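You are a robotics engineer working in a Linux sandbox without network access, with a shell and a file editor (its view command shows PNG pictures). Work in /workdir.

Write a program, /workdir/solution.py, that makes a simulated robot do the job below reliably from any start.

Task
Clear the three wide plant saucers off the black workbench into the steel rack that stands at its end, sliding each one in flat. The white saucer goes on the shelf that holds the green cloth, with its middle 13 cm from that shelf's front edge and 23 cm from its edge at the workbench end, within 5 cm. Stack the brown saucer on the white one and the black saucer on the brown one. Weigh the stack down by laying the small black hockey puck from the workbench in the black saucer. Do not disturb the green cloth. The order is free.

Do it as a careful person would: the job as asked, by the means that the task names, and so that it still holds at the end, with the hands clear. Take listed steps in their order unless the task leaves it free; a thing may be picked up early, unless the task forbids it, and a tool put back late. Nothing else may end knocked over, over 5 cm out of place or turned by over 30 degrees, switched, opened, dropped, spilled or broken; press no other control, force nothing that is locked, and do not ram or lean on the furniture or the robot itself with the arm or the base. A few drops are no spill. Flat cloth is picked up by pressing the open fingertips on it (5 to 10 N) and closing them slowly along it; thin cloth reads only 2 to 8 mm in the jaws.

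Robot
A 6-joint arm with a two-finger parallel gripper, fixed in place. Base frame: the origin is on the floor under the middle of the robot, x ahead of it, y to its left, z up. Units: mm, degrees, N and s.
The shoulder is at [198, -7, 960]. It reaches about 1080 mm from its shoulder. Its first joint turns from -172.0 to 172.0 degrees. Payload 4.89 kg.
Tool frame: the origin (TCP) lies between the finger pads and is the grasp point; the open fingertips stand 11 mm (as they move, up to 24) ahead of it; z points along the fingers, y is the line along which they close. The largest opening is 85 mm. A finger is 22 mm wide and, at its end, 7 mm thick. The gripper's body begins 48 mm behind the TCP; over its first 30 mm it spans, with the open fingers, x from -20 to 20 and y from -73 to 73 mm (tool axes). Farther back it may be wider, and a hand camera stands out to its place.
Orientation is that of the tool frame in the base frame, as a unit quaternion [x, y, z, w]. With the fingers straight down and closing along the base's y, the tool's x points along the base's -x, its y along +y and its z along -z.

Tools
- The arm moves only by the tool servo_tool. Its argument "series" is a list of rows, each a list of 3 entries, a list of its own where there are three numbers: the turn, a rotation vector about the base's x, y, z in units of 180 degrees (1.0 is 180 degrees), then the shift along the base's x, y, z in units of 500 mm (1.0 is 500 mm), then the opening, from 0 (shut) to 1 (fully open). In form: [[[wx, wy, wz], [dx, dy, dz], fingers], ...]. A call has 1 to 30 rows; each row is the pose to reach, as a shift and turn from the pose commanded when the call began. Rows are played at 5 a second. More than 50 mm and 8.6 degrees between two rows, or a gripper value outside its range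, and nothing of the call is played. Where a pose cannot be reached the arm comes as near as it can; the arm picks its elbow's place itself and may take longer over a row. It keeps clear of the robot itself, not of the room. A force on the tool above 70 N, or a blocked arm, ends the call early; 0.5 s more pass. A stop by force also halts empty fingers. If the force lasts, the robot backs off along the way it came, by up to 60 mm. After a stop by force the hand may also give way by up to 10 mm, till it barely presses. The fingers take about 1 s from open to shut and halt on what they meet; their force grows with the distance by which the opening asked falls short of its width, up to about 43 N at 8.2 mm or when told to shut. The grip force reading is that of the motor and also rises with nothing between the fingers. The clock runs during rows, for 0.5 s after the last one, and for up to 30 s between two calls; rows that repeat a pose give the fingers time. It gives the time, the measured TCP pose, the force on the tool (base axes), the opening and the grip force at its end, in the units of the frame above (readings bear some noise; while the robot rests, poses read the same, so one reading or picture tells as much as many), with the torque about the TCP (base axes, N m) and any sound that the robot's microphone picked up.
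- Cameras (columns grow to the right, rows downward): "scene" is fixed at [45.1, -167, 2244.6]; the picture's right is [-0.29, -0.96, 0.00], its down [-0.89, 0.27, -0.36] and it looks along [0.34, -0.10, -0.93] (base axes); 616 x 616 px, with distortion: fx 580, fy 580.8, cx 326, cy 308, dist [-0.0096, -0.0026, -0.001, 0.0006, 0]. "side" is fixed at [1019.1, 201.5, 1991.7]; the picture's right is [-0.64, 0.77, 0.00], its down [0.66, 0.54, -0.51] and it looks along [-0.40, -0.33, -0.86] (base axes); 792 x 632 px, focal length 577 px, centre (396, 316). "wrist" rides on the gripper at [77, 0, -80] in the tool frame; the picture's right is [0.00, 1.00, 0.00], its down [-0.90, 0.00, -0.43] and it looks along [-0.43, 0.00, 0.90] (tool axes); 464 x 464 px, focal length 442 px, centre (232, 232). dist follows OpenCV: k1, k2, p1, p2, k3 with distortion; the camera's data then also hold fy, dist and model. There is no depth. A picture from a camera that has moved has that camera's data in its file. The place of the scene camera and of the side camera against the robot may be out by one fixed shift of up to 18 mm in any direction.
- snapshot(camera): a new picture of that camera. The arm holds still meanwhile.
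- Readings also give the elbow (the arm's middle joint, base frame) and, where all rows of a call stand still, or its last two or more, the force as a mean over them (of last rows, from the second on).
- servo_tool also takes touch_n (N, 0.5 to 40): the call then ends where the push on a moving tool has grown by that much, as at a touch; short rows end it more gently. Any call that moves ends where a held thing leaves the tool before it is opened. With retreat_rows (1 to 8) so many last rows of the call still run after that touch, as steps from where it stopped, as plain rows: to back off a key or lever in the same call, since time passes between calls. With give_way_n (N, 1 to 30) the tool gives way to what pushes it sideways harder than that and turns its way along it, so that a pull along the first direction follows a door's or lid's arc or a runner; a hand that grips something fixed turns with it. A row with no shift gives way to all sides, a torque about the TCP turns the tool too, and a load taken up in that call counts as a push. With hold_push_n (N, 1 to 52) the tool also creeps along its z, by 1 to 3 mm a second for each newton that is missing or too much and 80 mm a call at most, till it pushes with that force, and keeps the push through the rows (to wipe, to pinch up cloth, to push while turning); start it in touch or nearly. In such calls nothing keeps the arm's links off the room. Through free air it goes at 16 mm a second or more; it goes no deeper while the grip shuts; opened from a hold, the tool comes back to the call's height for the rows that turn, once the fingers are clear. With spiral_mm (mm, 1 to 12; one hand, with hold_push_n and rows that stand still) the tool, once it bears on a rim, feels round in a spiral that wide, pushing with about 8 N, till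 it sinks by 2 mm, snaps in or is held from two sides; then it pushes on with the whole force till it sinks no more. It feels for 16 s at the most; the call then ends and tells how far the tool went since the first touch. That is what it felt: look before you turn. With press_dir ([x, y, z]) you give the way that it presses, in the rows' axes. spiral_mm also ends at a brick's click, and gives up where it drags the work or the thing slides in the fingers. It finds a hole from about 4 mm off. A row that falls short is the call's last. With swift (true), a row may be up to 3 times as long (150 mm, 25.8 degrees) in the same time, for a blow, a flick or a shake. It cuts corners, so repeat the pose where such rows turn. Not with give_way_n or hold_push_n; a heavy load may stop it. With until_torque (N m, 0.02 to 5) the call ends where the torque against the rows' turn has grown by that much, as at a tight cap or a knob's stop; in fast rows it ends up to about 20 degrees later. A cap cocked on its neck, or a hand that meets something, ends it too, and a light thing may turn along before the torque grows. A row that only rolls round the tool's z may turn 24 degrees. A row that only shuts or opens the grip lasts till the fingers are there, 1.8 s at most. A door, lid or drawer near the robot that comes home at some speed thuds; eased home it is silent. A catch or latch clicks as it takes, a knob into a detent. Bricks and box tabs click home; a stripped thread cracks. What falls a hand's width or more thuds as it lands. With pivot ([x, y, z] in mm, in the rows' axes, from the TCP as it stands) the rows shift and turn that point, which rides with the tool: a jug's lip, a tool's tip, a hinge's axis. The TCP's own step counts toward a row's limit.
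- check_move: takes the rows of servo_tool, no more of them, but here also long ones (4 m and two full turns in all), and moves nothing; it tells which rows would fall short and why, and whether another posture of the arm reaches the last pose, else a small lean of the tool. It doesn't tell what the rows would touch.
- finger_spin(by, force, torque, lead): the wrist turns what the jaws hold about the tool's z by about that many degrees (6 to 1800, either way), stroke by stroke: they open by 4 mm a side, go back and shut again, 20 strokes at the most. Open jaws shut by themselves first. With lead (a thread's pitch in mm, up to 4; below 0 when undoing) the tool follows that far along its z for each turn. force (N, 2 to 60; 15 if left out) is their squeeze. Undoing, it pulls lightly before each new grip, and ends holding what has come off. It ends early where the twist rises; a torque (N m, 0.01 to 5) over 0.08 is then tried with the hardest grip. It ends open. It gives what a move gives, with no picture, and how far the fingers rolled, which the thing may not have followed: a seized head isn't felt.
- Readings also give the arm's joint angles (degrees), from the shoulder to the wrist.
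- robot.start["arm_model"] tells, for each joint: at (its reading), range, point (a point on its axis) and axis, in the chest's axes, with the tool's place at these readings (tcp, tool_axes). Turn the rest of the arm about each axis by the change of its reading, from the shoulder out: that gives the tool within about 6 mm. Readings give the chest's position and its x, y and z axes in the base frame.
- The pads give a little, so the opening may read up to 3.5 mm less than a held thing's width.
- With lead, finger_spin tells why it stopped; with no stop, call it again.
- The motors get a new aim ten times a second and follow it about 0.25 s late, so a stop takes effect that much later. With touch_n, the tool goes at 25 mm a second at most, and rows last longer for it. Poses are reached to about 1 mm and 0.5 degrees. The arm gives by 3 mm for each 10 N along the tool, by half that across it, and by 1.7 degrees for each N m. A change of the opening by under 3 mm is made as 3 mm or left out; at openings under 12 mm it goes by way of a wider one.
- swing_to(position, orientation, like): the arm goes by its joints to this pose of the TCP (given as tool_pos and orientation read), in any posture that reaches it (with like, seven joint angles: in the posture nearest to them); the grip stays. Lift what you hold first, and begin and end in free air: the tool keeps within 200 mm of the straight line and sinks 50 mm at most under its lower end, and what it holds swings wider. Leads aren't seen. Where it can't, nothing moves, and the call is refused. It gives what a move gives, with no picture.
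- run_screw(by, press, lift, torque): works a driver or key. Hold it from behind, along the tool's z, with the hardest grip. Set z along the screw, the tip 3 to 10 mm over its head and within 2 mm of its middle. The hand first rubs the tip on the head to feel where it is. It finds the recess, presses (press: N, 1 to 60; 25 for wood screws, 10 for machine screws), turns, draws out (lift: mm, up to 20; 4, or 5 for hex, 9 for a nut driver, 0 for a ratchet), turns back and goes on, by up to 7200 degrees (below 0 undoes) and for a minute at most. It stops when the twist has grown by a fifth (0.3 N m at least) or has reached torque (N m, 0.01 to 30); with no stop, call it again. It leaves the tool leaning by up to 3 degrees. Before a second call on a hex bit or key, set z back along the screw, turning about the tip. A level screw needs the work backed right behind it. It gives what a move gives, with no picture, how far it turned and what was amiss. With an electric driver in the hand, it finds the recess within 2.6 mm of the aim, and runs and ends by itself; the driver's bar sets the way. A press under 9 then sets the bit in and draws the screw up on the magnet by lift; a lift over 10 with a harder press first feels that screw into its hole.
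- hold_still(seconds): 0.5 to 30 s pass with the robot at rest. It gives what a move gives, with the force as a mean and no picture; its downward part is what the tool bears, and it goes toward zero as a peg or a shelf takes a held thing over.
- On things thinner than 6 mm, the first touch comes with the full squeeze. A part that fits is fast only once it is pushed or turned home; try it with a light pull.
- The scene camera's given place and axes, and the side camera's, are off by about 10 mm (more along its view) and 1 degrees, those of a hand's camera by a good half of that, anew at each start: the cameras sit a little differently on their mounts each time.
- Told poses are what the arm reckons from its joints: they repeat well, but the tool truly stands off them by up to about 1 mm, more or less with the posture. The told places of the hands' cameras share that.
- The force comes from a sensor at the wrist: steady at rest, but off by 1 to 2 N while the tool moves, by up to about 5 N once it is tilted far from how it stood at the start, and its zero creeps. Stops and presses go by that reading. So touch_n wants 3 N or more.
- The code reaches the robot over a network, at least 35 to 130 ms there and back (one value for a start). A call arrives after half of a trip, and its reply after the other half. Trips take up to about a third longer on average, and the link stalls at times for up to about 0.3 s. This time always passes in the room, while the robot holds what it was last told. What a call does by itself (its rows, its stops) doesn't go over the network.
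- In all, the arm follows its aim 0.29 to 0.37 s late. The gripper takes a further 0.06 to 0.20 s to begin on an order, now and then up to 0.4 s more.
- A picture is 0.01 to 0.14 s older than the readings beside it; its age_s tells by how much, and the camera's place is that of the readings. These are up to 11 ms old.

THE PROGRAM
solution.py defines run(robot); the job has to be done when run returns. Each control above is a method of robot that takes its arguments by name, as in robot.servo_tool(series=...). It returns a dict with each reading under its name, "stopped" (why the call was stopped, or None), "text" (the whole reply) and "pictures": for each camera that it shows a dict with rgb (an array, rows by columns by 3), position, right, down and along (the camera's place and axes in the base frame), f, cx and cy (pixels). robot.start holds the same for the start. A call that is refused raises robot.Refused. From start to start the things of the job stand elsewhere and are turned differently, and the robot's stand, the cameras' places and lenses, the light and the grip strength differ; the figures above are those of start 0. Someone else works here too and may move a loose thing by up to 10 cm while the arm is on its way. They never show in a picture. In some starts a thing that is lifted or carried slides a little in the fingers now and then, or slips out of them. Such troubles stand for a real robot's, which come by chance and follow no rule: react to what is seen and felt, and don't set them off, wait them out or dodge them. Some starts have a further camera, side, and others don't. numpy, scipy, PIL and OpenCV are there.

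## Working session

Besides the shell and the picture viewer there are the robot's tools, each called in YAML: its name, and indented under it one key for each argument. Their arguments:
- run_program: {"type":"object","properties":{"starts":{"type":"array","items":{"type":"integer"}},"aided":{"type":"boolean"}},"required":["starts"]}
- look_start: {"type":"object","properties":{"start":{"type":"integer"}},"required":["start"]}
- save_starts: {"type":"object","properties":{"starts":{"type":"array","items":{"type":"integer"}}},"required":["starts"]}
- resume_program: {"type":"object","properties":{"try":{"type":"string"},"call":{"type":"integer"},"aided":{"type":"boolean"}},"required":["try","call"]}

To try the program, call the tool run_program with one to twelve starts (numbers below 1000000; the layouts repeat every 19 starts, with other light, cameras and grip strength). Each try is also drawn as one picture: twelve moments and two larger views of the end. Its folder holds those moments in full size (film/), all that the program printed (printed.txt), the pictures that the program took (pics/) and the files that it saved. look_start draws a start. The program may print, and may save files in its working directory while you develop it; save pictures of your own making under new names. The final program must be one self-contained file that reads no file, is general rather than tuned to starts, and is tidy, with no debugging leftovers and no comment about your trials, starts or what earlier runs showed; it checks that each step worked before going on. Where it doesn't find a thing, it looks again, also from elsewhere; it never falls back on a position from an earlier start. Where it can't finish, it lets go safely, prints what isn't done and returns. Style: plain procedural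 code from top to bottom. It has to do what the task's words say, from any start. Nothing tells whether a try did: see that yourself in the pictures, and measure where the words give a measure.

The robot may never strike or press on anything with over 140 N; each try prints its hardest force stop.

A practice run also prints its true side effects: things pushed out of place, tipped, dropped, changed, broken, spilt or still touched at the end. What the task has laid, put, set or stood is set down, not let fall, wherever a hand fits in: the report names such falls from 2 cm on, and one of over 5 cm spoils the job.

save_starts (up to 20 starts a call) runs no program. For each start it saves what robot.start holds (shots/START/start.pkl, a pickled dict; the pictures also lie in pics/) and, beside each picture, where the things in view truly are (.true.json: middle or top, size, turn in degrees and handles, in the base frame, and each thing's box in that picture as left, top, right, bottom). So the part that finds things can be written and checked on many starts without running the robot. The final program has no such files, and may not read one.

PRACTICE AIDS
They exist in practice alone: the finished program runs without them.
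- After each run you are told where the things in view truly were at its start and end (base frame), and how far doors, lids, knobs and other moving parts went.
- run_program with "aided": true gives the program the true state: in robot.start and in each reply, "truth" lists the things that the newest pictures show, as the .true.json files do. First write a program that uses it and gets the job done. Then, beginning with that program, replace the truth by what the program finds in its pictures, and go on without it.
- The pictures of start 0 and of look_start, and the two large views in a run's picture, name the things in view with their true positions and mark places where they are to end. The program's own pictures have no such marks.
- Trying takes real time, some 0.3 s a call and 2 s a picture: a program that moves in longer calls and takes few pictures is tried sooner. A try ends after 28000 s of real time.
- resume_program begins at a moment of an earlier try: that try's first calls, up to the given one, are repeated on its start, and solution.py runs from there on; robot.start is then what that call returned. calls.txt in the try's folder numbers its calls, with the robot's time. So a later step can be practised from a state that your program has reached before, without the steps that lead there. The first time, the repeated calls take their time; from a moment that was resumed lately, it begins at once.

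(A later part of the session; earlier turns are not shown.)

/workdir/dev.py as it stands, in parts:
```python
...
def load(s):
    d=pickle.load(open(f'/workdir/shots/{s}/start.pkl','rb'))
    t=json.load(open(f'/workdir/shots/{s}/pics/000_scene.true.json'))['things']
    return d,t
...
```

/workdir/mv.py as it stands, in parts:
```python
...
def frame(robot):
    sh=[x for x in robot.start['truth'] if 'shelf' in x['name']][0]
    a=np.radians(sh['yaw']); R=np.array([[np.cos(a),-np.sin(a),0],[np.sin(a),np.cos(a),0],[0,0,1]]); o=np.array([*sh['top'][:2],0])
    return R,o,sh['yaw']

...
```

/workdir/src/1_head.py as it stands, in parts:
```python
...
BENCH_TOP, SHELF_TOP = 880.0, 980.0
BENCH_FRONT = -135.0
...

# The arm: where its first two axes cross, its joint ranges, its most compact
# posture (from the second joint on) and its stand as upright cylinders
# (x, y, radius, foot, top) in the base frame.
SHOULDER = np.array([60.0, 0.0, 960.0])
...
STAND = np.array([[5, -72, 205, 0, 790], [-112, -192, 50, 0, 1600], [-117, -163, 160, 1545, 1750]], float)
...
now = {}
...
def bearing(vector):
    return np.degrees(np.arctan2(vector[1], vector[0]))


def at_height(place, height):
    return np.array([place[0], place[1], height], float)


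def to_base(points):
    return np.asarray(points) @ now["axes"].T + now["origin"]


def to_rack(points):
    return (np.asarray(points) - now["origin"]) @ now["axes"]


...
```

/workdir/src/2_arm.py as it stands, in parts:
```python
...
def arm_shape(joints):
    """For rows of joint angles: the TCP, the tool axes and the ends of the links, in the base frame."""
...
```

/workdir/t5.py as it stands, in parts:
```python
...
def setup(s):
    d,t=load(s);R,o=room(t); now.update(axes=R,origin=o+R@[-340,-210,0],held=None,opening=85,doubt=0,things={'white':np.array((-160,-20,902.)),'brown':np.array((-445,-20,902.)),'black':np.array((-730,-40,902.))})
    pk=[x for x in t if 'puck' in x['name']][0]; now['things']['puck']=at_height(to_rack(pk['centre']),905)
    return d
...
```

```bash
cd /workdir && cat > src/4a.py <<'E'

# ---------------------------------------------------------------- seeing the room

def project(picture, points):
    """The pixels (column, row) at which points of the base frame appear."""
    ray = (np.asarray(points) - picture["position"]) @ np.column_stack([picture[k] for k in ("right", "down", "along")])
    return ray[..., :2] / np.maximum(ray[..., 2:], 1) * picture["f"] + [picture["cx"], picture["cy"]]


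def rays(picture, pixels):
    """The directions, in the base frame, in which pixels look."""
    x, y = np.moveaxis((pixels - np.array([picture["cx"], picture["cy"]])) / picture["f"], -1, 0)[..., None]
    return x * picture["right"] + y * picture["down"] + picture["along"]


def surface_kinds(picture):
    """Sort the pixels of a fixed camera into 1 dark, 2 light, 3 red and 4 wood; 0 is anything else, or the robot."""
    rgb = cv2.GaussianBlur(picture["rgb"], (0, 0), 1.2).astype(np.float32)
    grey = rgb.min(2)
    rgb /= np.median(rgb[grey >= np.percentile(grey, 85)], axis=0)
    hue, purity, value = cv2.split(cv2.cvtColor(rgb, cv2.COLOR_RGB2HSV))
    raw = picture["rgb"].astype(np.float32)
    red = (raw[..., 0] > 1.45 * raw[..., 1]) & (raw[..., 1] < 1.15 * raw[..., 2])
    red = cv2.morphologyEx(red.astype(np.uint8), cv2.MORPH_CLOSE, np.ones((29, 29), np.uint8))
    red = cv2.morphologyEx(red, cv2.MORPH_OPEN, np.ones((41, 41), np.uint8)) > 0
    wood = (hue > 20) & (hue < 48) & (purity > 0.35) & (value > 0.35)
    kinds = np.select([red, wood, value < 0.48, purity < 0.2], [3, 4, 1, 2]).astype(np.uint8)
    tcp, _, ends = arm_shape(now["joints"])
    arm = np.vstack([at_height(SHOULDER, 0), SHOULDER, *ends, tcp])
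    for start, end in zip(arm, arm[1:]):
        for point in np.linspace(start, end, 12):
            size = 75 * picture["f"] / max((point - picture["position"]) @ picture["along"], 100)
            cv2.circle(kinds, np.clip(project(picture, point), -2000, 2000).astype(int).tolist(), int(size), 0, -1)
    return kinds


def room_match(views, pose):
    """How many pixels show the surface that they should, with the arm at (x, y, turn) in the rack's frame."""
    turn = Rotation.from_euler("z", -pose[2], degrees=True).as_matrix().astype(np.float32)
    score = 0
    for eye, directions, kinds in views:
        eye, inverse = np.float32(turn @ (eye - SHOULDER * [1, 1, 0]) + [*pose[:2], 0]), 1 / (turn @ directions)
        nearest, expected = np.full(len(kinds), np.inf), np.full(len(kinds), 2)
        for kind, *corners in SURFACES:
            low, high = ((np.float32(corner) - eye)[:, None] * inverse for corner in corners)
            enter, leave = np.minimum(low, high).max(0), np.maximum(low, high).min(0)
            hit = (enter < leave) & (enter > 0) & (enter < nearest)
            nearest[hit], expected[hit] = enter[hit], kind
        score += np.sum((expected == kinds) * np.where(kinds == 3, 2, 1))
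    return score


def set_frame(x, y, turn):
    """Place the rack's frame so that the arm's first axis stands at (x, y) in it."""
    now["axes"] = Rotation.from_euler("z", turn, degrees=True).as_matrix()
    now["origin"] = at_height(SHOULDER, 0) - now["axes"] @ [x, y, 0]


def guess_frame(pictures):
    """Find the rack's frame roughly, by matching the furniture with the pictures of the fixed cameras."""
    def views(stride):
        for picture, kinds in seen:
            rows, columns = np.nonzero(kinds)
            pixels = np.column_stack([columns, rows])[::stride]
            yield picture["position"], np.float32(rays(picture, pixels).T), kinds[rows, columns][::stride]

    seen = [(picture, surface_kinds(picture)) for picture in pictures]
    few, many = list(views(401)), list(views(37))
    poses = itertools.product(range(-700, 301, 125), range(-900, -299, 120), range(0, 360, 12))
    pose = np.array(max(poses, key=lambda pose: room_match(few, pose)), float)
    for size in (60, 40, 25, 15, 10, 6, 4):
        steps = np.array(list(itertools.product((0, -1, 1), repeat=3))) * [size, size, size / 10]
        for _ in range(5):
            step = max(steps, key=lambda step: room_match(many, pose + step))
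            pose += step
            if not step.any():
                break
    set_frame(*pose)
E
python3 - <<'E'
h=open('/workdir/src/1_head.py').read()
if 'SURFACES' not in h:
    h=h.replace("\n# The arm: where","""
# How the furniture looks from afar: boxes of one kind of surface (0 mixed, 1 dark, 3 red, 4 wood).
SURFACES = (
    (1, (-1500, BENCH_FRONT, 840), (-60, 450, BENCH_TOP)),
    (0, (-1500, BENCH_FRONT, 0), (-60, 450, 840)),
    (3, (-655, 330, 1195), (-150, 450, 1570)),
    (4, (25, 25, 0), (1500, 450, 1800)),
)

# The arm: where""")
open('/workdir/src/1_head.py','w').write(h)
E
cat > t14.py <<'E'
import sys,time
exec(open('t5.py').read().split("if __name__")[0]); exec(open('src/4a.py').read())
ims=[]
for s in map(int,sys.argv[2:]):
    d=setup(s); A,O=now['axes'],now['origin']; now['joints']=np.delete(d['joint angles'],2); out=[]
    for cams in (['scene'],['scene','side']):
        if cams[-1] not in d['pictures'] or len(cams)>int(sys.argv[1]): continue
        t=time.time(); guess_frame([{k:np.array(v) for k,v in d['pictures'][c].items()} for c in cams])
        e=lambda p:((to_base(p)-O)@A-p)[:2]
        out.append('%s %s %.1f'%(e(np.array([0,0,0.])),e(np.array([-400,330,0.])),bearing(A.T@now['axes'][:,0])))
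    print(s,' | '.join(out),'%.1fs'%(time.time()-t))
    k=surface_kinds({k:np.array(v) for k,v in d['pictures']['scene'].items()})
    ims.append(cv2.resize(np.uint8([[90,90,200],[0,0,0],[255,255,255],[255,0,0],[200,150,50]])[k],(308,308),interpolation=cv2.INTER_AREA))
while len(ims)%5: ims.append(ims[0]*0)
cv2.imwrite('a.png',np.vstack([np.hstack(ims[i:i+5]) for i in range(0,len(ims),5)])[...,::-1])
E
python3 t14.py 2 $(seq 0 18)
```

```text
0 [-18.  21.] [-16.  24.] -0.4 | [  9. -33.] [ 20. -20.] -1.9 0.5s
1 [54.  9.] [43. -5.] 1.9 | [ 31. -14.] [ 34. -11.] -0.5 0.5s
2 [-23. -10.] [-17.  -3.] -1.0 | [ 14. -34.] [ 25. -21.] -1.9 0.5s
3 [92. 15.] [86.  7.] 1.1 | [ 38. -25.] [ 47. -15.] -1.5 0.5s
4 [ 79. -22.] [ 72. -30.] 1.2 | [ 48. -28.] [ 46. -32.] 0.5 0.5s
5 [  8. -29.] [ -2. -41.] 1.7 | [-20. -58.] [  1. -34.] -3.6 0.5s
6 [  9. -40.] [  3. -47.] 1.0 | [ -4. -41.] [ -0. -37.] -0.6 0.5s
7 [-13. -82.] [  2. -66.] -2.4 | [  8. -31.] [  5. -34.] 0.5 0.5s
8 [ 33. -27.] [ 31. -28.] 0.2 | [ 27. -23.] [ 23. -27.] 0.6 0.5s
9 [-49. -81.] [-20. -48.] -4.9 | [-18. -12.] [-13.  -7.] -0.8 0.6s
10 [-6. -7.] [-1. -0.] -0.9 | [  9. -41.] [ 18. -30.] -1.6 0.5s
11 [37. -5.] [ 30. -13.] 1.1 | [ 27. -15.] [ 29. -12.] -0.3 0.6s
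12 [31. -6.] [ 28. -10.] 0.6 | [198.   1.] [199.   2.] -0.1 0.5s
13 [-14. -10.] [-23. -20.] 1.5 | [-17.  -7.] [-23. -15.] 1.2 0.5s
14 [15. 42.] [ 1. 24.] 2.5 | [12. -8.] [12. -8.] -0.0 0.5s
15 [ 24. -34.] [ 42. -14.] -3.0 | [ 42. -17.] [ 47. -10.] -0.9 0.5s
16 [-1. -6.] [ -6. -13.] 1.0 | [-16. -20.] [ -9. -12.] -1.1 0.5s
17 [-13.  75.] [-55.  16.] 8.0 | [30. 26.] [20. 13.] 1.8 0.6s
18 [-27.  30.] [-61. -17.] 6.4 | [-36.  -9.] [-41. -15.] 0.9 0.5s
```

View /workdir/a.png

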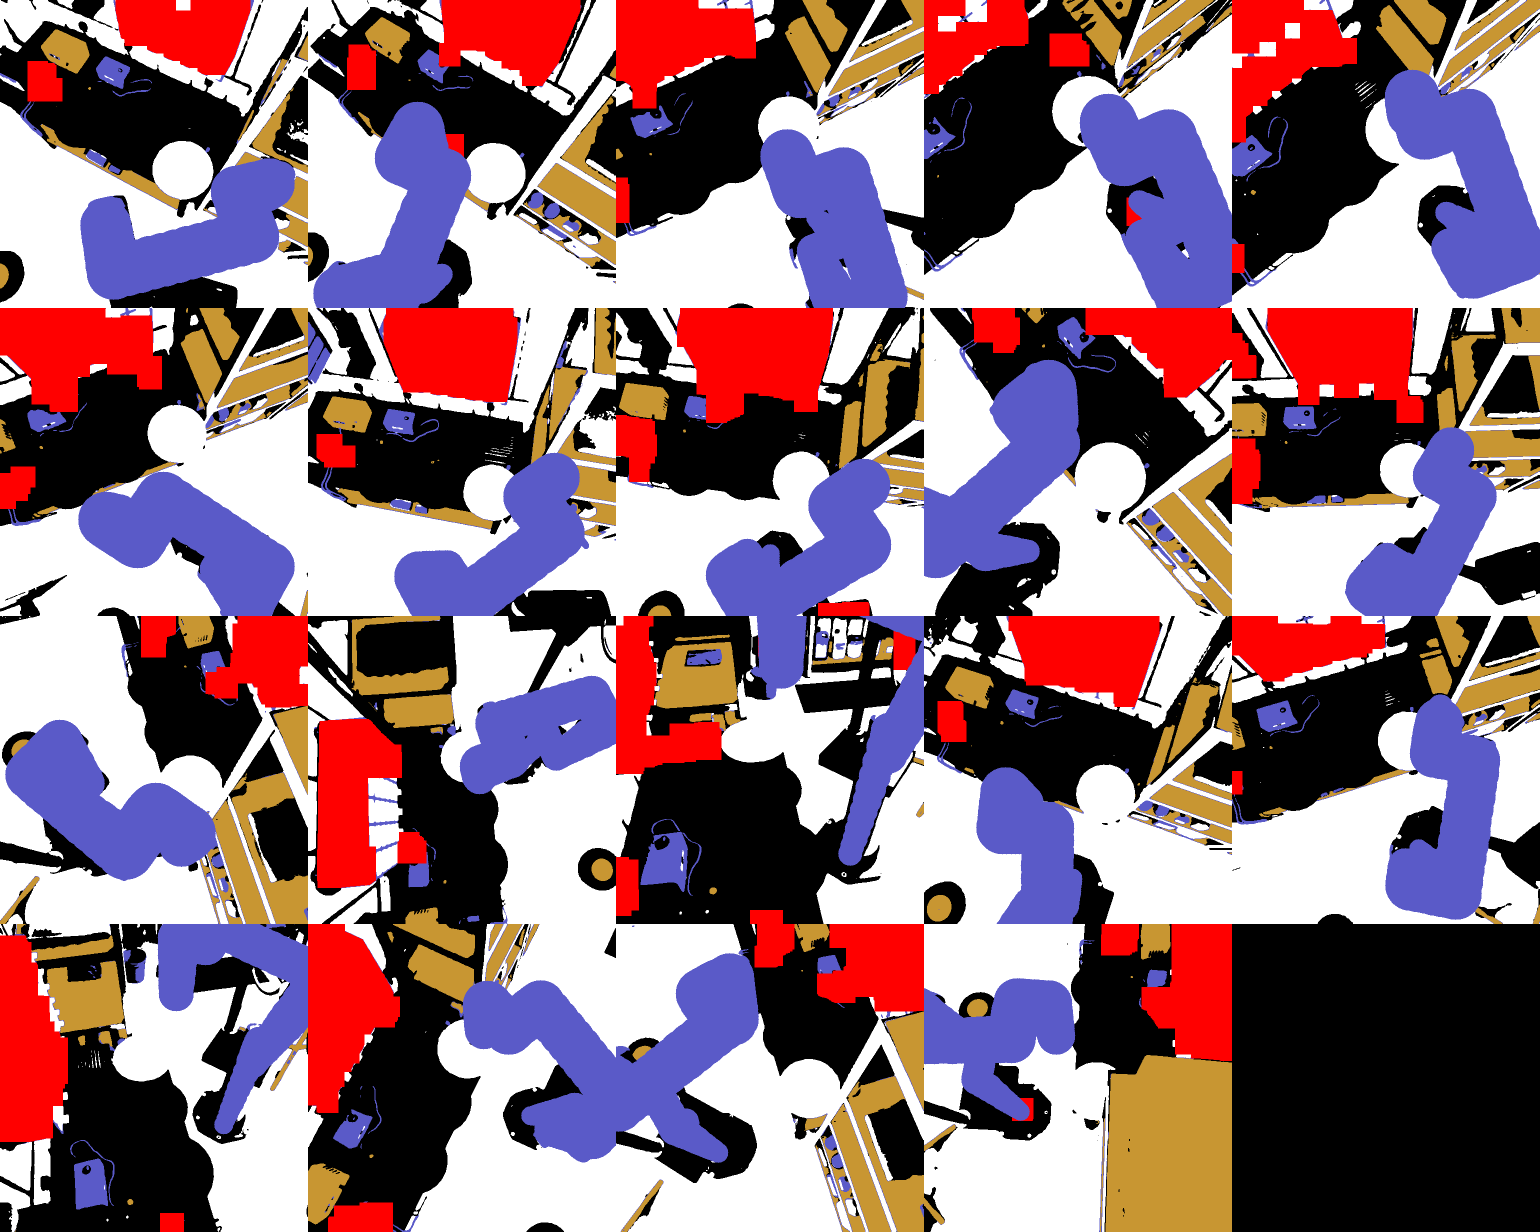

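```bash
cd /workdir && python3 - <<'E'
s=open('src/4a.py').read()
i=s.index("    raw = picture"); j=s.index("    wood = (hue")
s=s[:i]+'''    red = np.uint8(((hue < 7) | (hue > 335)) & (purity > 0.35) & (value > 0.2))
    for shape, size in ((cv2.MORPH_CLOSE, 33), (cv2.MORPH_OPEN, 45)):
        red = cv2.morphologyEx(red, shape, cv2.getStructuringElement(cv2.MORPH_ELLIPSE, (size, size)))
'''+s[j:]
s=s.replace("np.select([red, wood","np.select([red > 0, wood")
open('src/4a.py','w').write(s)
E
python3 t14.py 2 $(seq 0 18)
```

```text
0 [-3. 52.] [-9. 44.] 1.1 | [36. -5.] [39. -2.] -0.5 0.6s
1 [65. 22.] [59. 14.] 1.1 | [61. 14.] [53.  4.] 1.5 0.6s
2 [56. 59.] [42. 41.] 2.5 | [68.  5.] [65.  1.] 0.6 0.6s
3 [89. 33.] [87. 30.] 0.4 | [60. -1.] [ 52. -11.] 1.5 0.6s
4 [95.  3.] [95.  3.] -0.0 | [50. -9.] [ 47. -13.] 0.5 0.6s
5 [31. 34.] [9. 7.] 3.9 | [ 22. -15.] [ 25. -11.] -0.6 0.5s
6 [  9. -30.] [  3. -37.] 1.0 | [-11. -40.] [  2. -25.] -2.1 0.6s
7 [ -7. -11.] [-10. -14.] 0.5 | [  8. -17.] [  5. -20.] 0.5 0.5s
8 [33. -9.] [ 29. -13.] 0.6 | [ 29. -10.] [ 29. -10.] -0.0 0.6s
9 [ -2. -24.] [ -2. -24.] -0.0 | [-8.  2.] [-6.  4.] -0.3 0.5s
10 [-6. -1.] [-1.  6.] -0.9 | [ 18. -43.] [ 32. -27.] -2.4 0.6s
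11 [33. -5.] [30. -9.] 0.6 | [ 27. -12.] [30. -8.] -0.5 0.6s
12 [44. 10.] [38.  2.] 1.2 | [203.  29.] [195.  19.] 1.4 0.5s
13 [-6. 31.] [-25.   6.] 3.5 | [-22.  -3.] [-27.  -9.] 0.9 0.6s
14 [ 4. 65.] [-7. 51.] 1.9 | [38. 24.] [23.  6.] 2.6 0.6s
15 [47.  2.] [49.  5.] -0.4 | [52. -4.] [52. -4.] -0.0 0.5s
16 [119.  52.] [108.  38.] 2.0 | [25. 14.] [19.  7.] 1.0 0.5s
17 [-21.  68.] [-33.  53.] 2.1 | [25. 22.] [19. 13.] 1.2 0.6s
18 [-41.  46.] [-55.  29.] 2.4 | [-27.  -3.] [-31.  -8.] 0.7 0.5s
```

View /workdir/a.png

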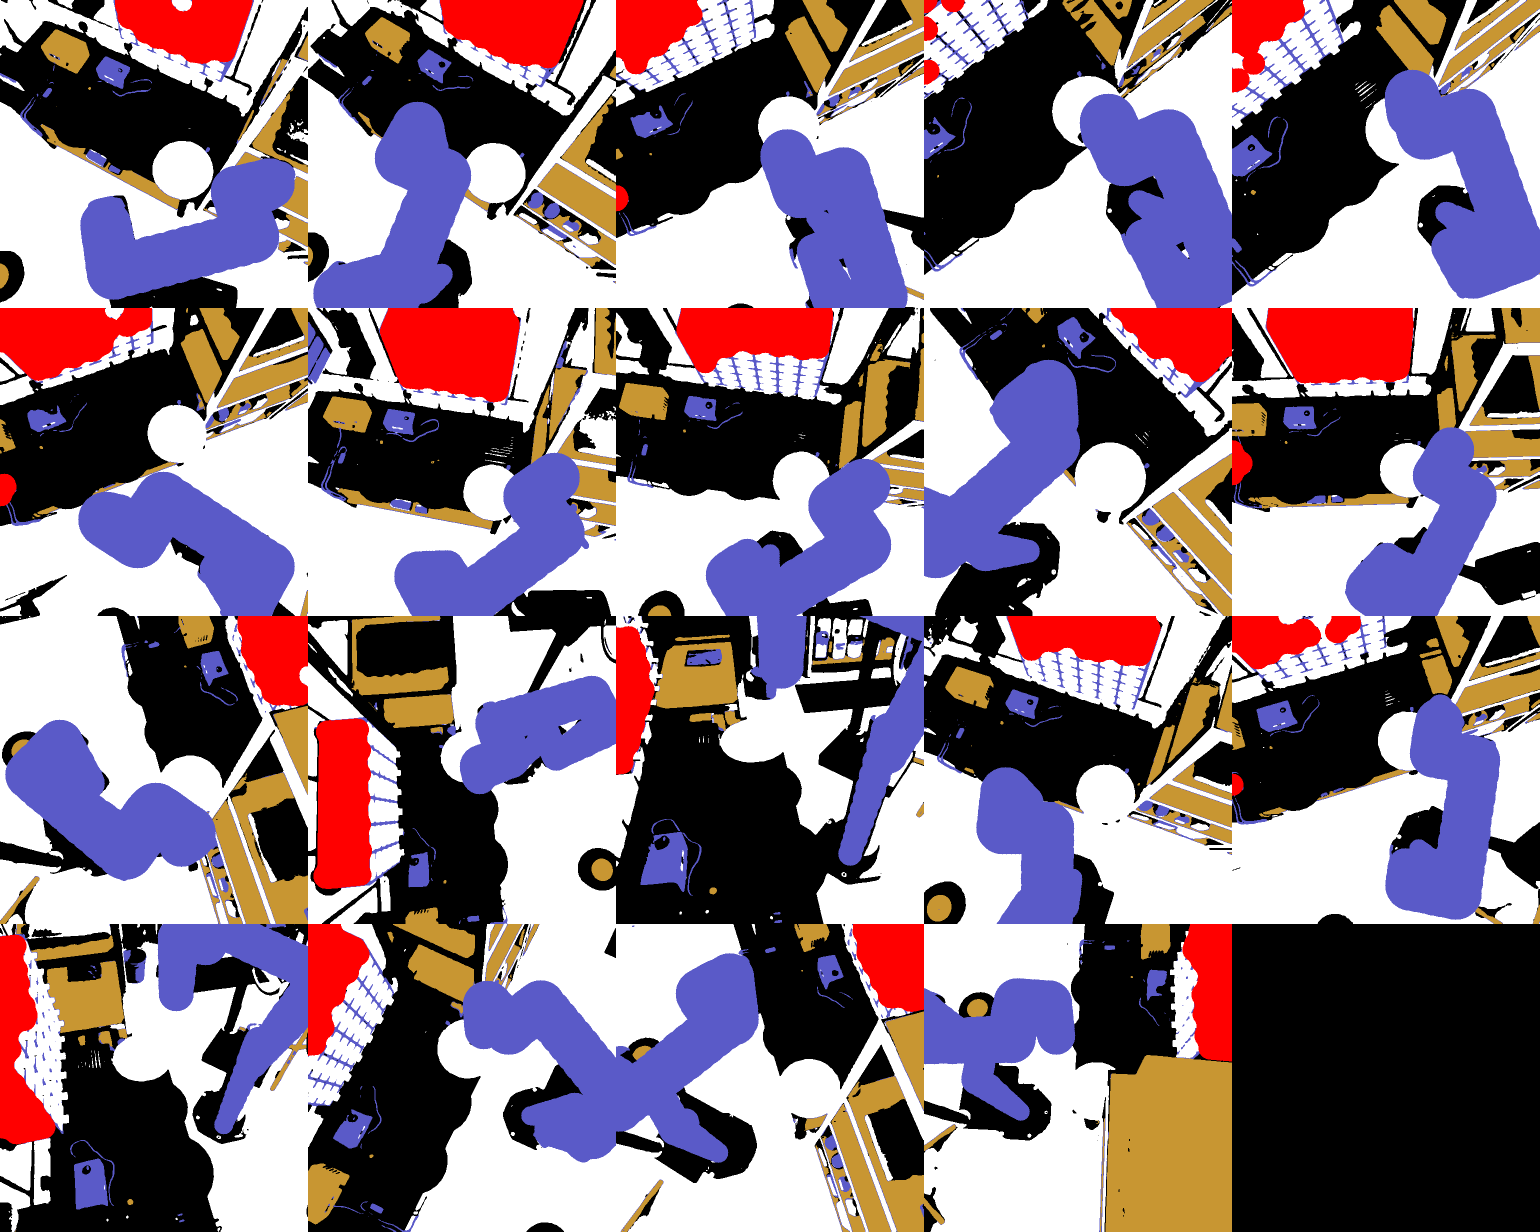

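```bash
cd /workdir && python3 - <<'E'
s=open('src/4a.py').read()
i=s.index("    red = np.uint8"); j=s.index("    tcp, _, ends")
s=s[:i]+'''    wood = (hue > 20) & (hue < 48) & (purity > 0.35) & (value > 0.35)
    kinds = np.select([wood, value < 0.48, purity < 0.2], [4, 1, 2]).astype(np.uint8)
    red = np.uint8(((hue < 9) | (hue > 330)) & (purity > 0.2) & (value > 0.3))
    outlines = cv2.findContours(cv2.morphologyEx(red, cv2.MORPH_CLOSE, np.ones((5, 5))), cv2.RETR_EXTERNAL,
                                cv2.CHAIN_APPROX_SIMPLE)[0]
    cabinet = max(map(cv2.convexHull, outlines), key=cv2.contourArea, default=None)
    if cabinet is not None and cv2.contourArea(cabinet) > 6000:
        cv2.fillConvexPoly(kinds, cabinet, 3)
'''+s[j:]
open('src/4a.py','w').write(s)
h=open('src/1_head.py').read()
h=h.replace("    (4, (25, 25, 0)","    (0, (-60, 0, 0), (40, 450, BENCH_TOP)),\n    (4, (25, 25, 0)")
open('src/1_head.py','w').write(h)
E
python3 t14.py 2 $(seq 0 18)
```

```text
0 [62. 17.] [65. 20.] -0.5 | [48. 17.] [42.  9.] 1.1 0.5s
1 [63. 20.] [57. 12.] 1.1 | [66. 13.] [59.  5.] 1.1 0.5s
2 [87. 12.] [87. 12.] -0.0 | [90.  7.] [85.  1.] 0.9 0.6s
3 [441. 130.] [412.  90.] 5.4 | [147. -28.] [156. -18.] -1.5 0.6s
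4 [  9. -23.] [ 12. -19.] -0.6 | [ 45. -14.] [ 42. -18.] 0.6 0.6s
5 [63. 49.] [44. 24.] 3.4 | [52.  6.] [46. -2.] 1.0 0.6s
6 [ 12. -47.] [ 10. -48.] 0.2 | [ -8. -45.] [  0. -35.] -1.4 0.6s
7 [ -4. -56.] [  1. -50.] -0.9 | [  3. -32.] [  3. -32.] -0.0 0.6s
8 [ 12. -14.] [ 12. -13.] -0.1 | [4. 0.] [6. 3.] -0.4 0.6s
9 [-13. -33.] [-13. -33.] -0.0 | [-6. -8.] [-4. -5.] -0.4 0.6s
10 [46.  6.] [50. 11.] -0.7 | [ 73. -43.] [ 85. -29.] -2.0 0.6s
11 [28. -3.] [ 21. -12.] 1.3 | [ 24. -11.] [ 24. -11.] -0.0 0.6s
12 [203.  39.] [189.  21.] 2.5 | [315.  -4.] [319.  -0.] -0.6 0.6s
13 [-15. -21.] [-19. -26.] 0.7 | [-14.  -5.] [-21. -14.] 1.3 0.6s
14 [60. 61.] [49. 47.] 2.0 | [472. 198.] [429. 138.] 8.2 0.6s
15 [ 32. -20.] [43. -6.] -2.0 | [46. -2.] [44. -5.] 0.4 0.6s
16 [134.  13.] [129.   6.] 0.9 | [14.  5.] [ 8. -2.] 1.0 0.6s
17 [-57.  69.] [-68.  55.] 2.0 | [20. 47.] [ 3. 25.] 3.1 0.6s
18 [-36.  52.] [-49.  36.] 2.2 | [-25. -17.] [-22. -13.] -0.6 0.5s
```

View /workdir/a.png

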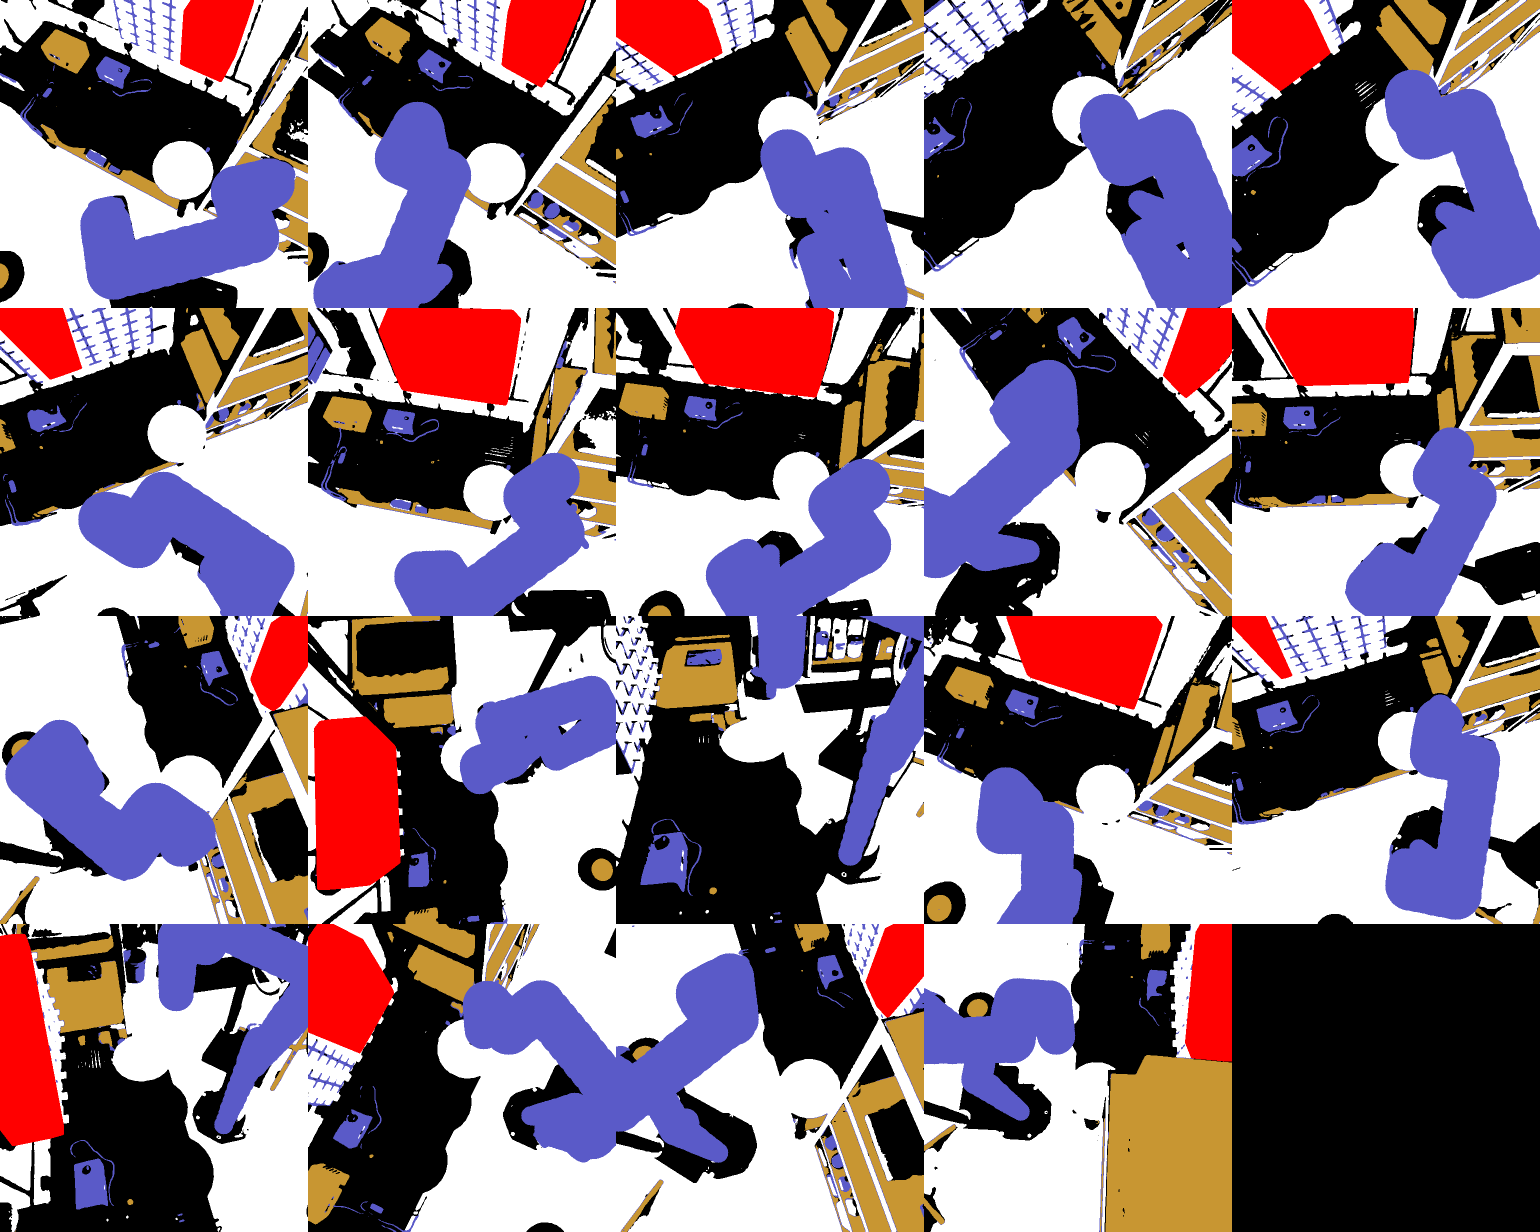

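```bash
cd /workdir && python3 - <<'E'
s=open('src/4a.py').read()
i=s.index("def surface_kinds"); j=s.index("def set_frame")
s=s[:i]+'''def surface_kinds(picture):
    """Sort the pixels of a fixed camera into dark, light, red, wood and blue (0 to 4); 5 is the rest and the robot."""
    rgb = cv2.GaussianBlur(picture["rgb"], (0, 0), 1).astype(np.float32)
    grey = rgb.min(2)
    rgb /= np.median(rgb[grey >= np.percentile(grey, 85)], axis=0)
    hue, purity, value = cv2.split(cv2.cvtColor(rgb, cv2.COLOR_RGB2HSV))
    red, wood, blue = ((np.abs((hue - middle + 180) % 360 - 180) < 16) & (purity > 0.3) & (value > 0.3)
                       for middle in (352, 34, 218))
    kinds = np.select([red, wood, blue, value < 0.48, purity < 0.3], [2, 3, 4, 0, 1], 5).astype(np.uint8)
    tcp, _, ends = arm_shape(now["joints"])
    arm = np.vstack([SHOULDER, *ends, tcp])
    limbs = [(start, end, 75) for start, end in zip(arm, arm[1:])]
    limbs += [([x, y, foot], [x, y, top], radius) for x, y, radius, foot, top in STAND]
    for start, end, radius in limbs:
        for point in np.linspace(start, end, 20):
            size = radius * picture["f"] / max((point - picture["position"]) @ picture["along"], 100)
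            cv2.circle(kinds, np.clip(project(picture, point), -2000, 2000).astype(int).tolist(), int(size), 5, -1)
    return kinds


def surfaces_met(eye, directions, pose):
    """Which of the surfaces each ray meets, with the arm at (x, y, turn) in the rack's frame."""
    turn = Rotation.from_euler("z", -pose[2], degrees=True).as_matrix().astype(np.float32)
    eye, inverse = np.float32(turn @ (eye - at_height(SHOULDER, 0)) + [*pose[:2], 0]), 1 / (turn @ directions)
    nearest, met = np.full(inverse.shape[1], np.inf), np.zeros(inverse.shape[1], int)
    for index, (*corners, _) in enumerate(SURFACES):
        low, high = ((np.float32(corner) - eye)[:, None] * inverse for corner in corners)
        enter, leave = np.minimum(low, high).max(0), np.maximum(low, high).min(0)
        hit = (enter < leave) & (enter > 0) & (enter < nearest)
        nearest[hit], met[hit] = enter[hit], index
    return met


def room_match(views, pose):
    """How likely the pixels of the views are, with the arm at (x, y, turn) in the rack's frame."""
    odds = np.log([shares for *_, shares in SURFACES])
    return sum(odds[surfaces_met(eye, directions, pose), kinds].sum() for eye, directions, kinds in views)


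'''+s[j:]
s=s.replace("np.nonzero(kinds)","np.nonzero(kinds < 5)")
open('src/4a.py','w').write(s)
h=open('src/1_head.py').read()
i=h.index("# How the furniture looks"); j=h.index("# The arm: where")
h=h[:i]+'''# How the room looks from afar: boxes, and the per cent of dark, light, red, wood and blue that each shows.
SURFACES = (
    ((-5000, -5000, -10), (5000, 5000, 0), (1,1,1,1,1)),  # floor
    ((-5000, 450, 0), (5000, 600, 2500), (1,1,1,1,1)),  # wall
    ((-1500, BENCH_FRONT, 840), (-60, 450, BENCH_TOP), (1,1,1,1,1)),  # workbench top
    ((-1500, BENCH_FRONT, 0), (-60, 450, 840), (1,1,1,1,1)),  # under it
    ((-880, -170, 880), (-20, 110, 890), (1,1,1,1,1)),  # its front, with the saucers
    ((-795, 232, 880), (-645, 325, 980), (1,1,1,1,1)),  # inflator
    ((-655, 330, 1195), (-150, 450, 1570), (1,1,1,1,1)),  # drawer cabinet
    ((0, 0, 0), (1500, 450, 1800), (1,1,1,1,1)),  # racks
    ((0, 0, 0), (42, 42, 1800), (1,1,1,1,1)),  # front post
)

'''+h[j:]
open('src/1_head.py','w').write(h)
E
cat > t15.py <<'E'
import sys,time,re
exec(open('t5.py').read().split("if __name__")[0]); exec(open('src/4a.py').read())
C=np.zeros((len(SURFACES),5))
for s in list(range(19))+list(range(100,119)):
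    d=setup(s); now['joints']=np.delete(d['joint angles'],2)
    pose=[*to_rack(SHOULDER)[:2],bearing(now['axes'][:,0])]
    for c in ('scene','side'):
        if c not in d['pictures']: continue
        p={k:np.array(v) for k,v in d['pictures'][c].items()}; k=surface_kinds(p); r,cc=np.nonzero(k<5); px=np.column_stack([cc,r])[::7]
        np.add.at(C,(surfaces_met(p['position'],np.float32(rays(p,px).T),pose),k[r,cc][::7]),1)
T=np.maximum(np.round(100*C/C.sum(1,keepdims=True)),1).astype(int); print(T,C.sum(1))
h=open('src/1_head.py').read(); it=iter(T)
h=re.sub(r"\(\d+, ?\d+, ?\d+, ?\d+, ?\d+\)\),",lambda m:str(tuple(next(it).tolist()))+"),",h); open('src/1_head.py','w').write(h)
E
sed -i 's/\[\[90,90,200\],\[0,0,0\],\[255,255,255\],\[255,0,0\],\[200,150,50\]\]/[[0,0,0],[255,255,255],[255,0,0],[200,150,50],[0,0,255],[150,150,200]]/' t14.py
sed -i 's/((0, 0, 0), (42, 42, 1800)/((-1, -1, 0), (42, 42, 1801)/' src/1_head.py; python3 t15.py; python3 t14.py 2 $(seq 0 18)
```

```text
[[12 85  1  2  1]
 [31 67  1  1  1]
 [83  6  2  8  1]
 [15 54  2 28  1]
 [71 27  1  2  1]
 [23  3  1  1 72]
 [15 45 39  1  1]
 [29 24  2 44  1]
 [35 46  1 18  1]] [1137952.  318559.  638049.   68387.  453248.   57584.  443421.  677532.   78189.]
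0 [17. 59.] [ 5. 45.] 2.1 | [7. 7.] [6. 6.] 0.2 0.9s
1 [ 1. 24.] [-6. 15.] 1.3 | [11.  2.] [11.  2.] -0.0 1.0s
2 [-10.  12.] [-9. 13.] -0.2 | [ 32. -12.] [38. -5.] -1.0 0.9s
3 [17. 36.] [13. 32.] 0.6 | [20. -3.] [23.  1.] -0.5 0.9s
4 [ -0. -12.] [ 3. -8.] -0.6 | [ -0. -12.] [ 3. -8.] -0.6 0.9s
5 [-4.  8.] [-4.  8.] -0.0 | [5. 1.] [ 4. -0.] 0.1 1.0s
6 [40.  1.] [ 24. -19.] 2.8 | [21. -7.] [20. -8.] 0.2 0.9s
7 [  9. -26.] [  4. -32.] 0.9 | [ 20. -17.] [ 19. -17.] 0.1 1.0s
8 [-35.  -4.] [-42. -12.] 1.1 | [-28.  39.] [-43.  20.] 2.6 0.9s
9 [ -7. -10.] [-10. -13.] 0.4 | [ 4. -4.] [10.  3.] -1.0 0.9s
10 [-3. 25.] [-6. 22.] 0.5 | [ 20. -25.] [ 29. -14.] -1.6 1.0s
11 [ 5. -1.] [11.  5.] -0.9 | [ -1. -28.] [ 14. -11.] -2.6 1.0s
12 [ 6. 10.] [ 9. 13.] -0.4 | [6. 5.] [10.  9.] -0.6 1.0s
13 [ 5. 13.] [-7. -2.] 2.2 | [-1. -1.] [-6. -8.] 1.0 1.0s
14 [14. 57.] [ 6. 47.] 1.5 | [ 0. -5.] [ 3. -1.] -0.5 1.0s
15 [ 10. -30.] [31. -6.] -3.5 | [39. -4.] [42. -0.] -0.5 1.0s
16 [-5. 13.] [-8.  9.] 0.6 | [-6.  5.] [-6.  5.] -0.0 1.0s
17 [-44.  87.] [-56.  72.] 2.1 | [11. 33.] [ 6. 26.] 1.0 0.9s
18 [-16.  34.] [-24.  24.] 1.5 | [-26. -13.] [-15.  -0.] -1.9 1.0s
```

```bash
cd /workdir && python3 t14.py 2 $(seq 100 118); cat > t16.py <<'E'
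import sys,time,re
exec(open('t5.py').read().split("if __name__")[0]); exec(open('src/4a.py').read())
ims=[]
for s in map(int,sys.argv[1:]):
    d=setup(s); now['joints']=np.delete(d['joint angles'],2)
    pose=[*to_rack(SHOULDER)[:2],bearing(now['axes'][:,0])]
    p={k:np.array(v) for k,v in d['pictures']['scene'].items()}; k=surface_kinds(p)
    guess_frame([p]); got=[*to_rack(SHOULDER)[:2],bearing(now['axes'][:,0])]
    r,cc=np.nonzero(k<9); px=np.column_stack([cc,r]); row=[]
    for q in (pose,got):
        m=surfaces_met(p['position'],np.float32(rays(p,px).T),q).reshape(k.shape).astype(np.uint8)
        print(s,np.array(q),np.log([x[2] for x in SURFACES])[m[k<5],k[k<5]].sum())
        im=np.uint8([[0,0,0],[255,255,255],[255,0,0],[200,150,50],[0,0,255],[150,150,200]])[k]; im[cv2.morphologyEx(m,cv2.MORPH_GRADIENT,np.ones((2,2)))>0]=(0,255,0); row.append(cv2.resize(im,(450,450),interpolation=cv2.INTER_AREA))
    ims.append(np.vstack(row))
cv2.imwrite('a.png',np.hstack(ims)[...,::-1])
E
python3 t16.py 17 0 14
```

```text
100 [-7. 16.] [-15.   7.] 1.4 | [ -6. -13.] [-1. -6.] -0.9 1.0s
101 [34. 20.] [22.  5.] 2.1 | [22. -6.] [22. -7.] 0.1 1.0s
102 [ 14. -24.] [29. -7.] -2.5 | [31. -8.] [34. -5.] -0.4 0.9s
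103 [-17.  36.] [-20.  32.] 0.6 | [-28.  46.] [-35.  38.] 1.1 0.9s
104 [32. 18.] [24.  7.] 1.5 | [33. -3.] [30. -6.] 0.5 0.9s
105 [-5. 34.] [-11.  27.] 1.0 | [-0. 34.] [-9. 23.] 1.5 1.0s
106 [20. 27.] [14. 21.] 0.9 | [ 16. -11.] [24. -2.] -1.3 1.0s
107 [-9. -0.] [-12.  -4.] 0.5 | [  6. -45.] [ 21. -27.] -2.6 1.0s
108 [14. 33.] [10. 29.] 0.6 | [15. 13.] [14. 11.] 0.2 1.0s
109 [ -8. -21.] [-11. -24.] 0.5 | [ 16. -12.] [ 15. -13.] 0.1 1.0s
110 [-12.  39.] [-13.  38.] 0.1 | [ 6. 27.] [ 2. 22.] 0.7 0.9s
111 [-4. 28.] [-12.  19.] 1.4 | [ -5. -11.] [-3. -9.] -0.4 1.0s
112 [14. 15.] [13. 14.] 0.1 | [-4. 10.] [-0. 14.] -0.6 1.1s
113 [21. -5.] [ 12. -15.] 1.5 | [ 21. -13.] [ 16. -20.] 1.0 1.1s
114 [ 93. -48.] [109. -30.] -2.6 | [ 25. -27.] [ 34. -17.] -1.5 0.9s
115 [ 9. 39.] [ 4. 32.] 0.9 | [23. 18.] [22. 17.] 0.1 1.0s
116 [-15.  33.] [-29.  16.] 2.5 | [-23.   1.] [-22.   2.] -0.2 1.0s
117 [-20.  10.] [-20.  10.] -0.0 | [ 6. -5.] [ 5. -5.] 0.1 1.1s
118 [ 0. -4.] [-3. -8.] 0.6 | [ -3. -11.] [ 2. -4.] -0.9 1.0s
17 [-128. -578.  -45.] 1164693.7764736167
17 [-108. -661.  -43.] 1188669.5748573346
0 [-163. -528. -135.] 1159900.506179031
0 [-201. -580. -133.] 1177126.3359472803
14 [-213. -578. -135.] 1190041.4676399603
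14 [-244. -629. -134.] 1208874.6199282226
```

View /workdir/a.png

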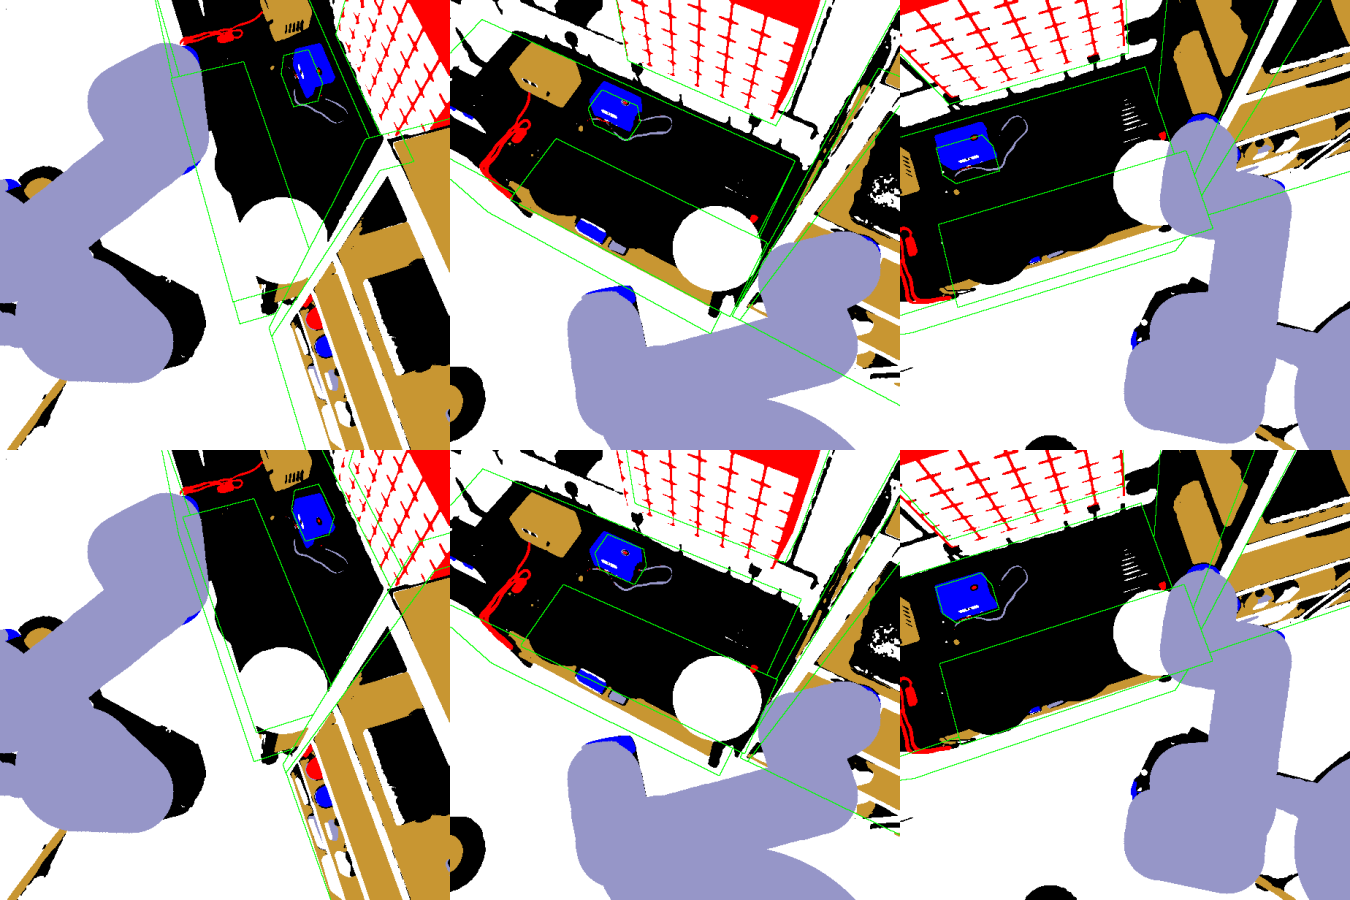

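```bash
cd /workdir && cat > dd.py <<'E'
import pickle,glob,numpy as np,cv2
def data(tag=None,runs='runs/*/data.pkl',lo=0):
    out=[]
    for f in sorted(glob.glob(runs)):
        if int(f.split('/')[1][:3])<lo: continue
        for i,d in enumerate(pickle.load(open(f,'rb'))):
            if d['cam']=='wrist' and (tag is None or (d['tag'] or '').startswith(tag)):
                d['run']=f.split('/')[1]; d['i']=i; d['pic']={k:(np.array(v) if k!='f' else v) for k,v in d['pic'].items()}; out.append(d)
    return out
def sheet(ims,cols,size,labels=None,out='a.png',gamma=0.8):
    T=[]
    for i,im in enumerate(ims):
        im=cv2.resize(im,(size,int(size*im.shape[0]/im.shape[1])),interpolation=cv2.INTER_AREA); im=np.uint8(255*(im/255.)**gamma)
        if im.ndim==2: im=np.dstack([im]*3)
        if labels: cv2.putText(im,labels[i],(2,12),0,.4,(255,0,255))
        T.append(im)
    while len(T)%cols: T.append(T[0]*0)
    cv2.imwrite(out,np.vstack([np.hstack(T[i:i+cols]) for i in range(0,len(T),cols)])[...,::-1])
E
python3 - <<'E'
from dd import *
import collections
print(collections.Counter(d['tag'] for d in data()))
D=data('rackend',lo=11)[:5]+data('rackfront',lo=11)[:5]
sheet([d['pic']['rgb'] for d in D],5,330,[d['run'] for d in D]); print(D[0]['pic'].keys())
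E
```

```text
Counter({'cal': 50, 'bench white': 40, 'rack black': 37, 'rack white': 27, 'bench brown': 24, 'rack brown': 24, 'rackfront': 18, 'rackend': 18, 'bench black': 18, 'puck': 18, 'puckclose': 16, 'puckheld': 6})
dict_keys(['position', 'right', 'down', 'along', 'f', 'cx', 'cy', 'age_s', 'rgb'])
```

View /workdir/a.png

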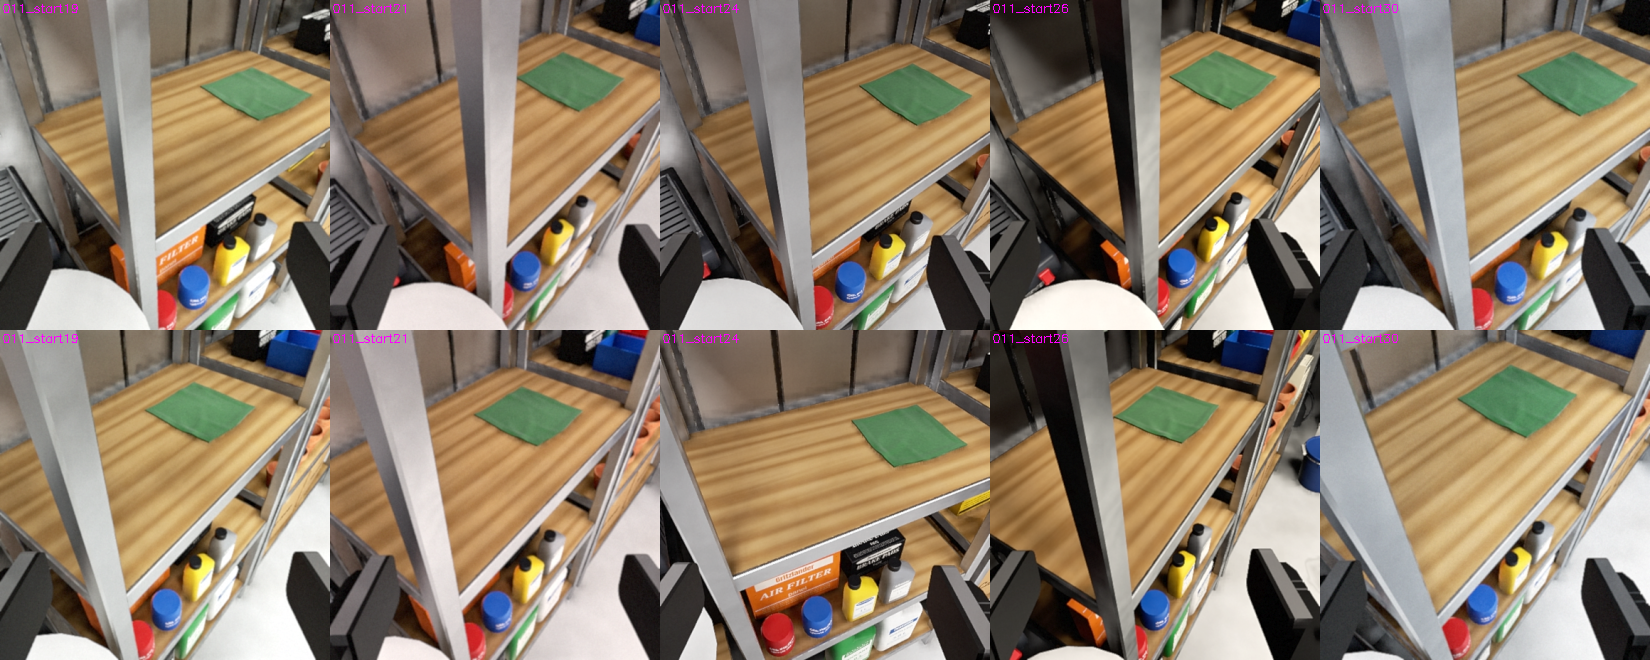

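```bash
cd /workdir && python3 - <<'E'
from dd import *
D=[]
for t in ('cal','bench b','rack b','puck'): 
    X=[d for d in data(t,lo=11) if d['tag']!='puckheld']; D+=X[::max(1,len(X)//5)][:5] if t!='cal' else X[:5]
sheet([d['pic']['rgb'] for d in D],5,330,[d['run'][4:]+' '+d['tag'] for d in D])
E
```

```text
(no output)
```

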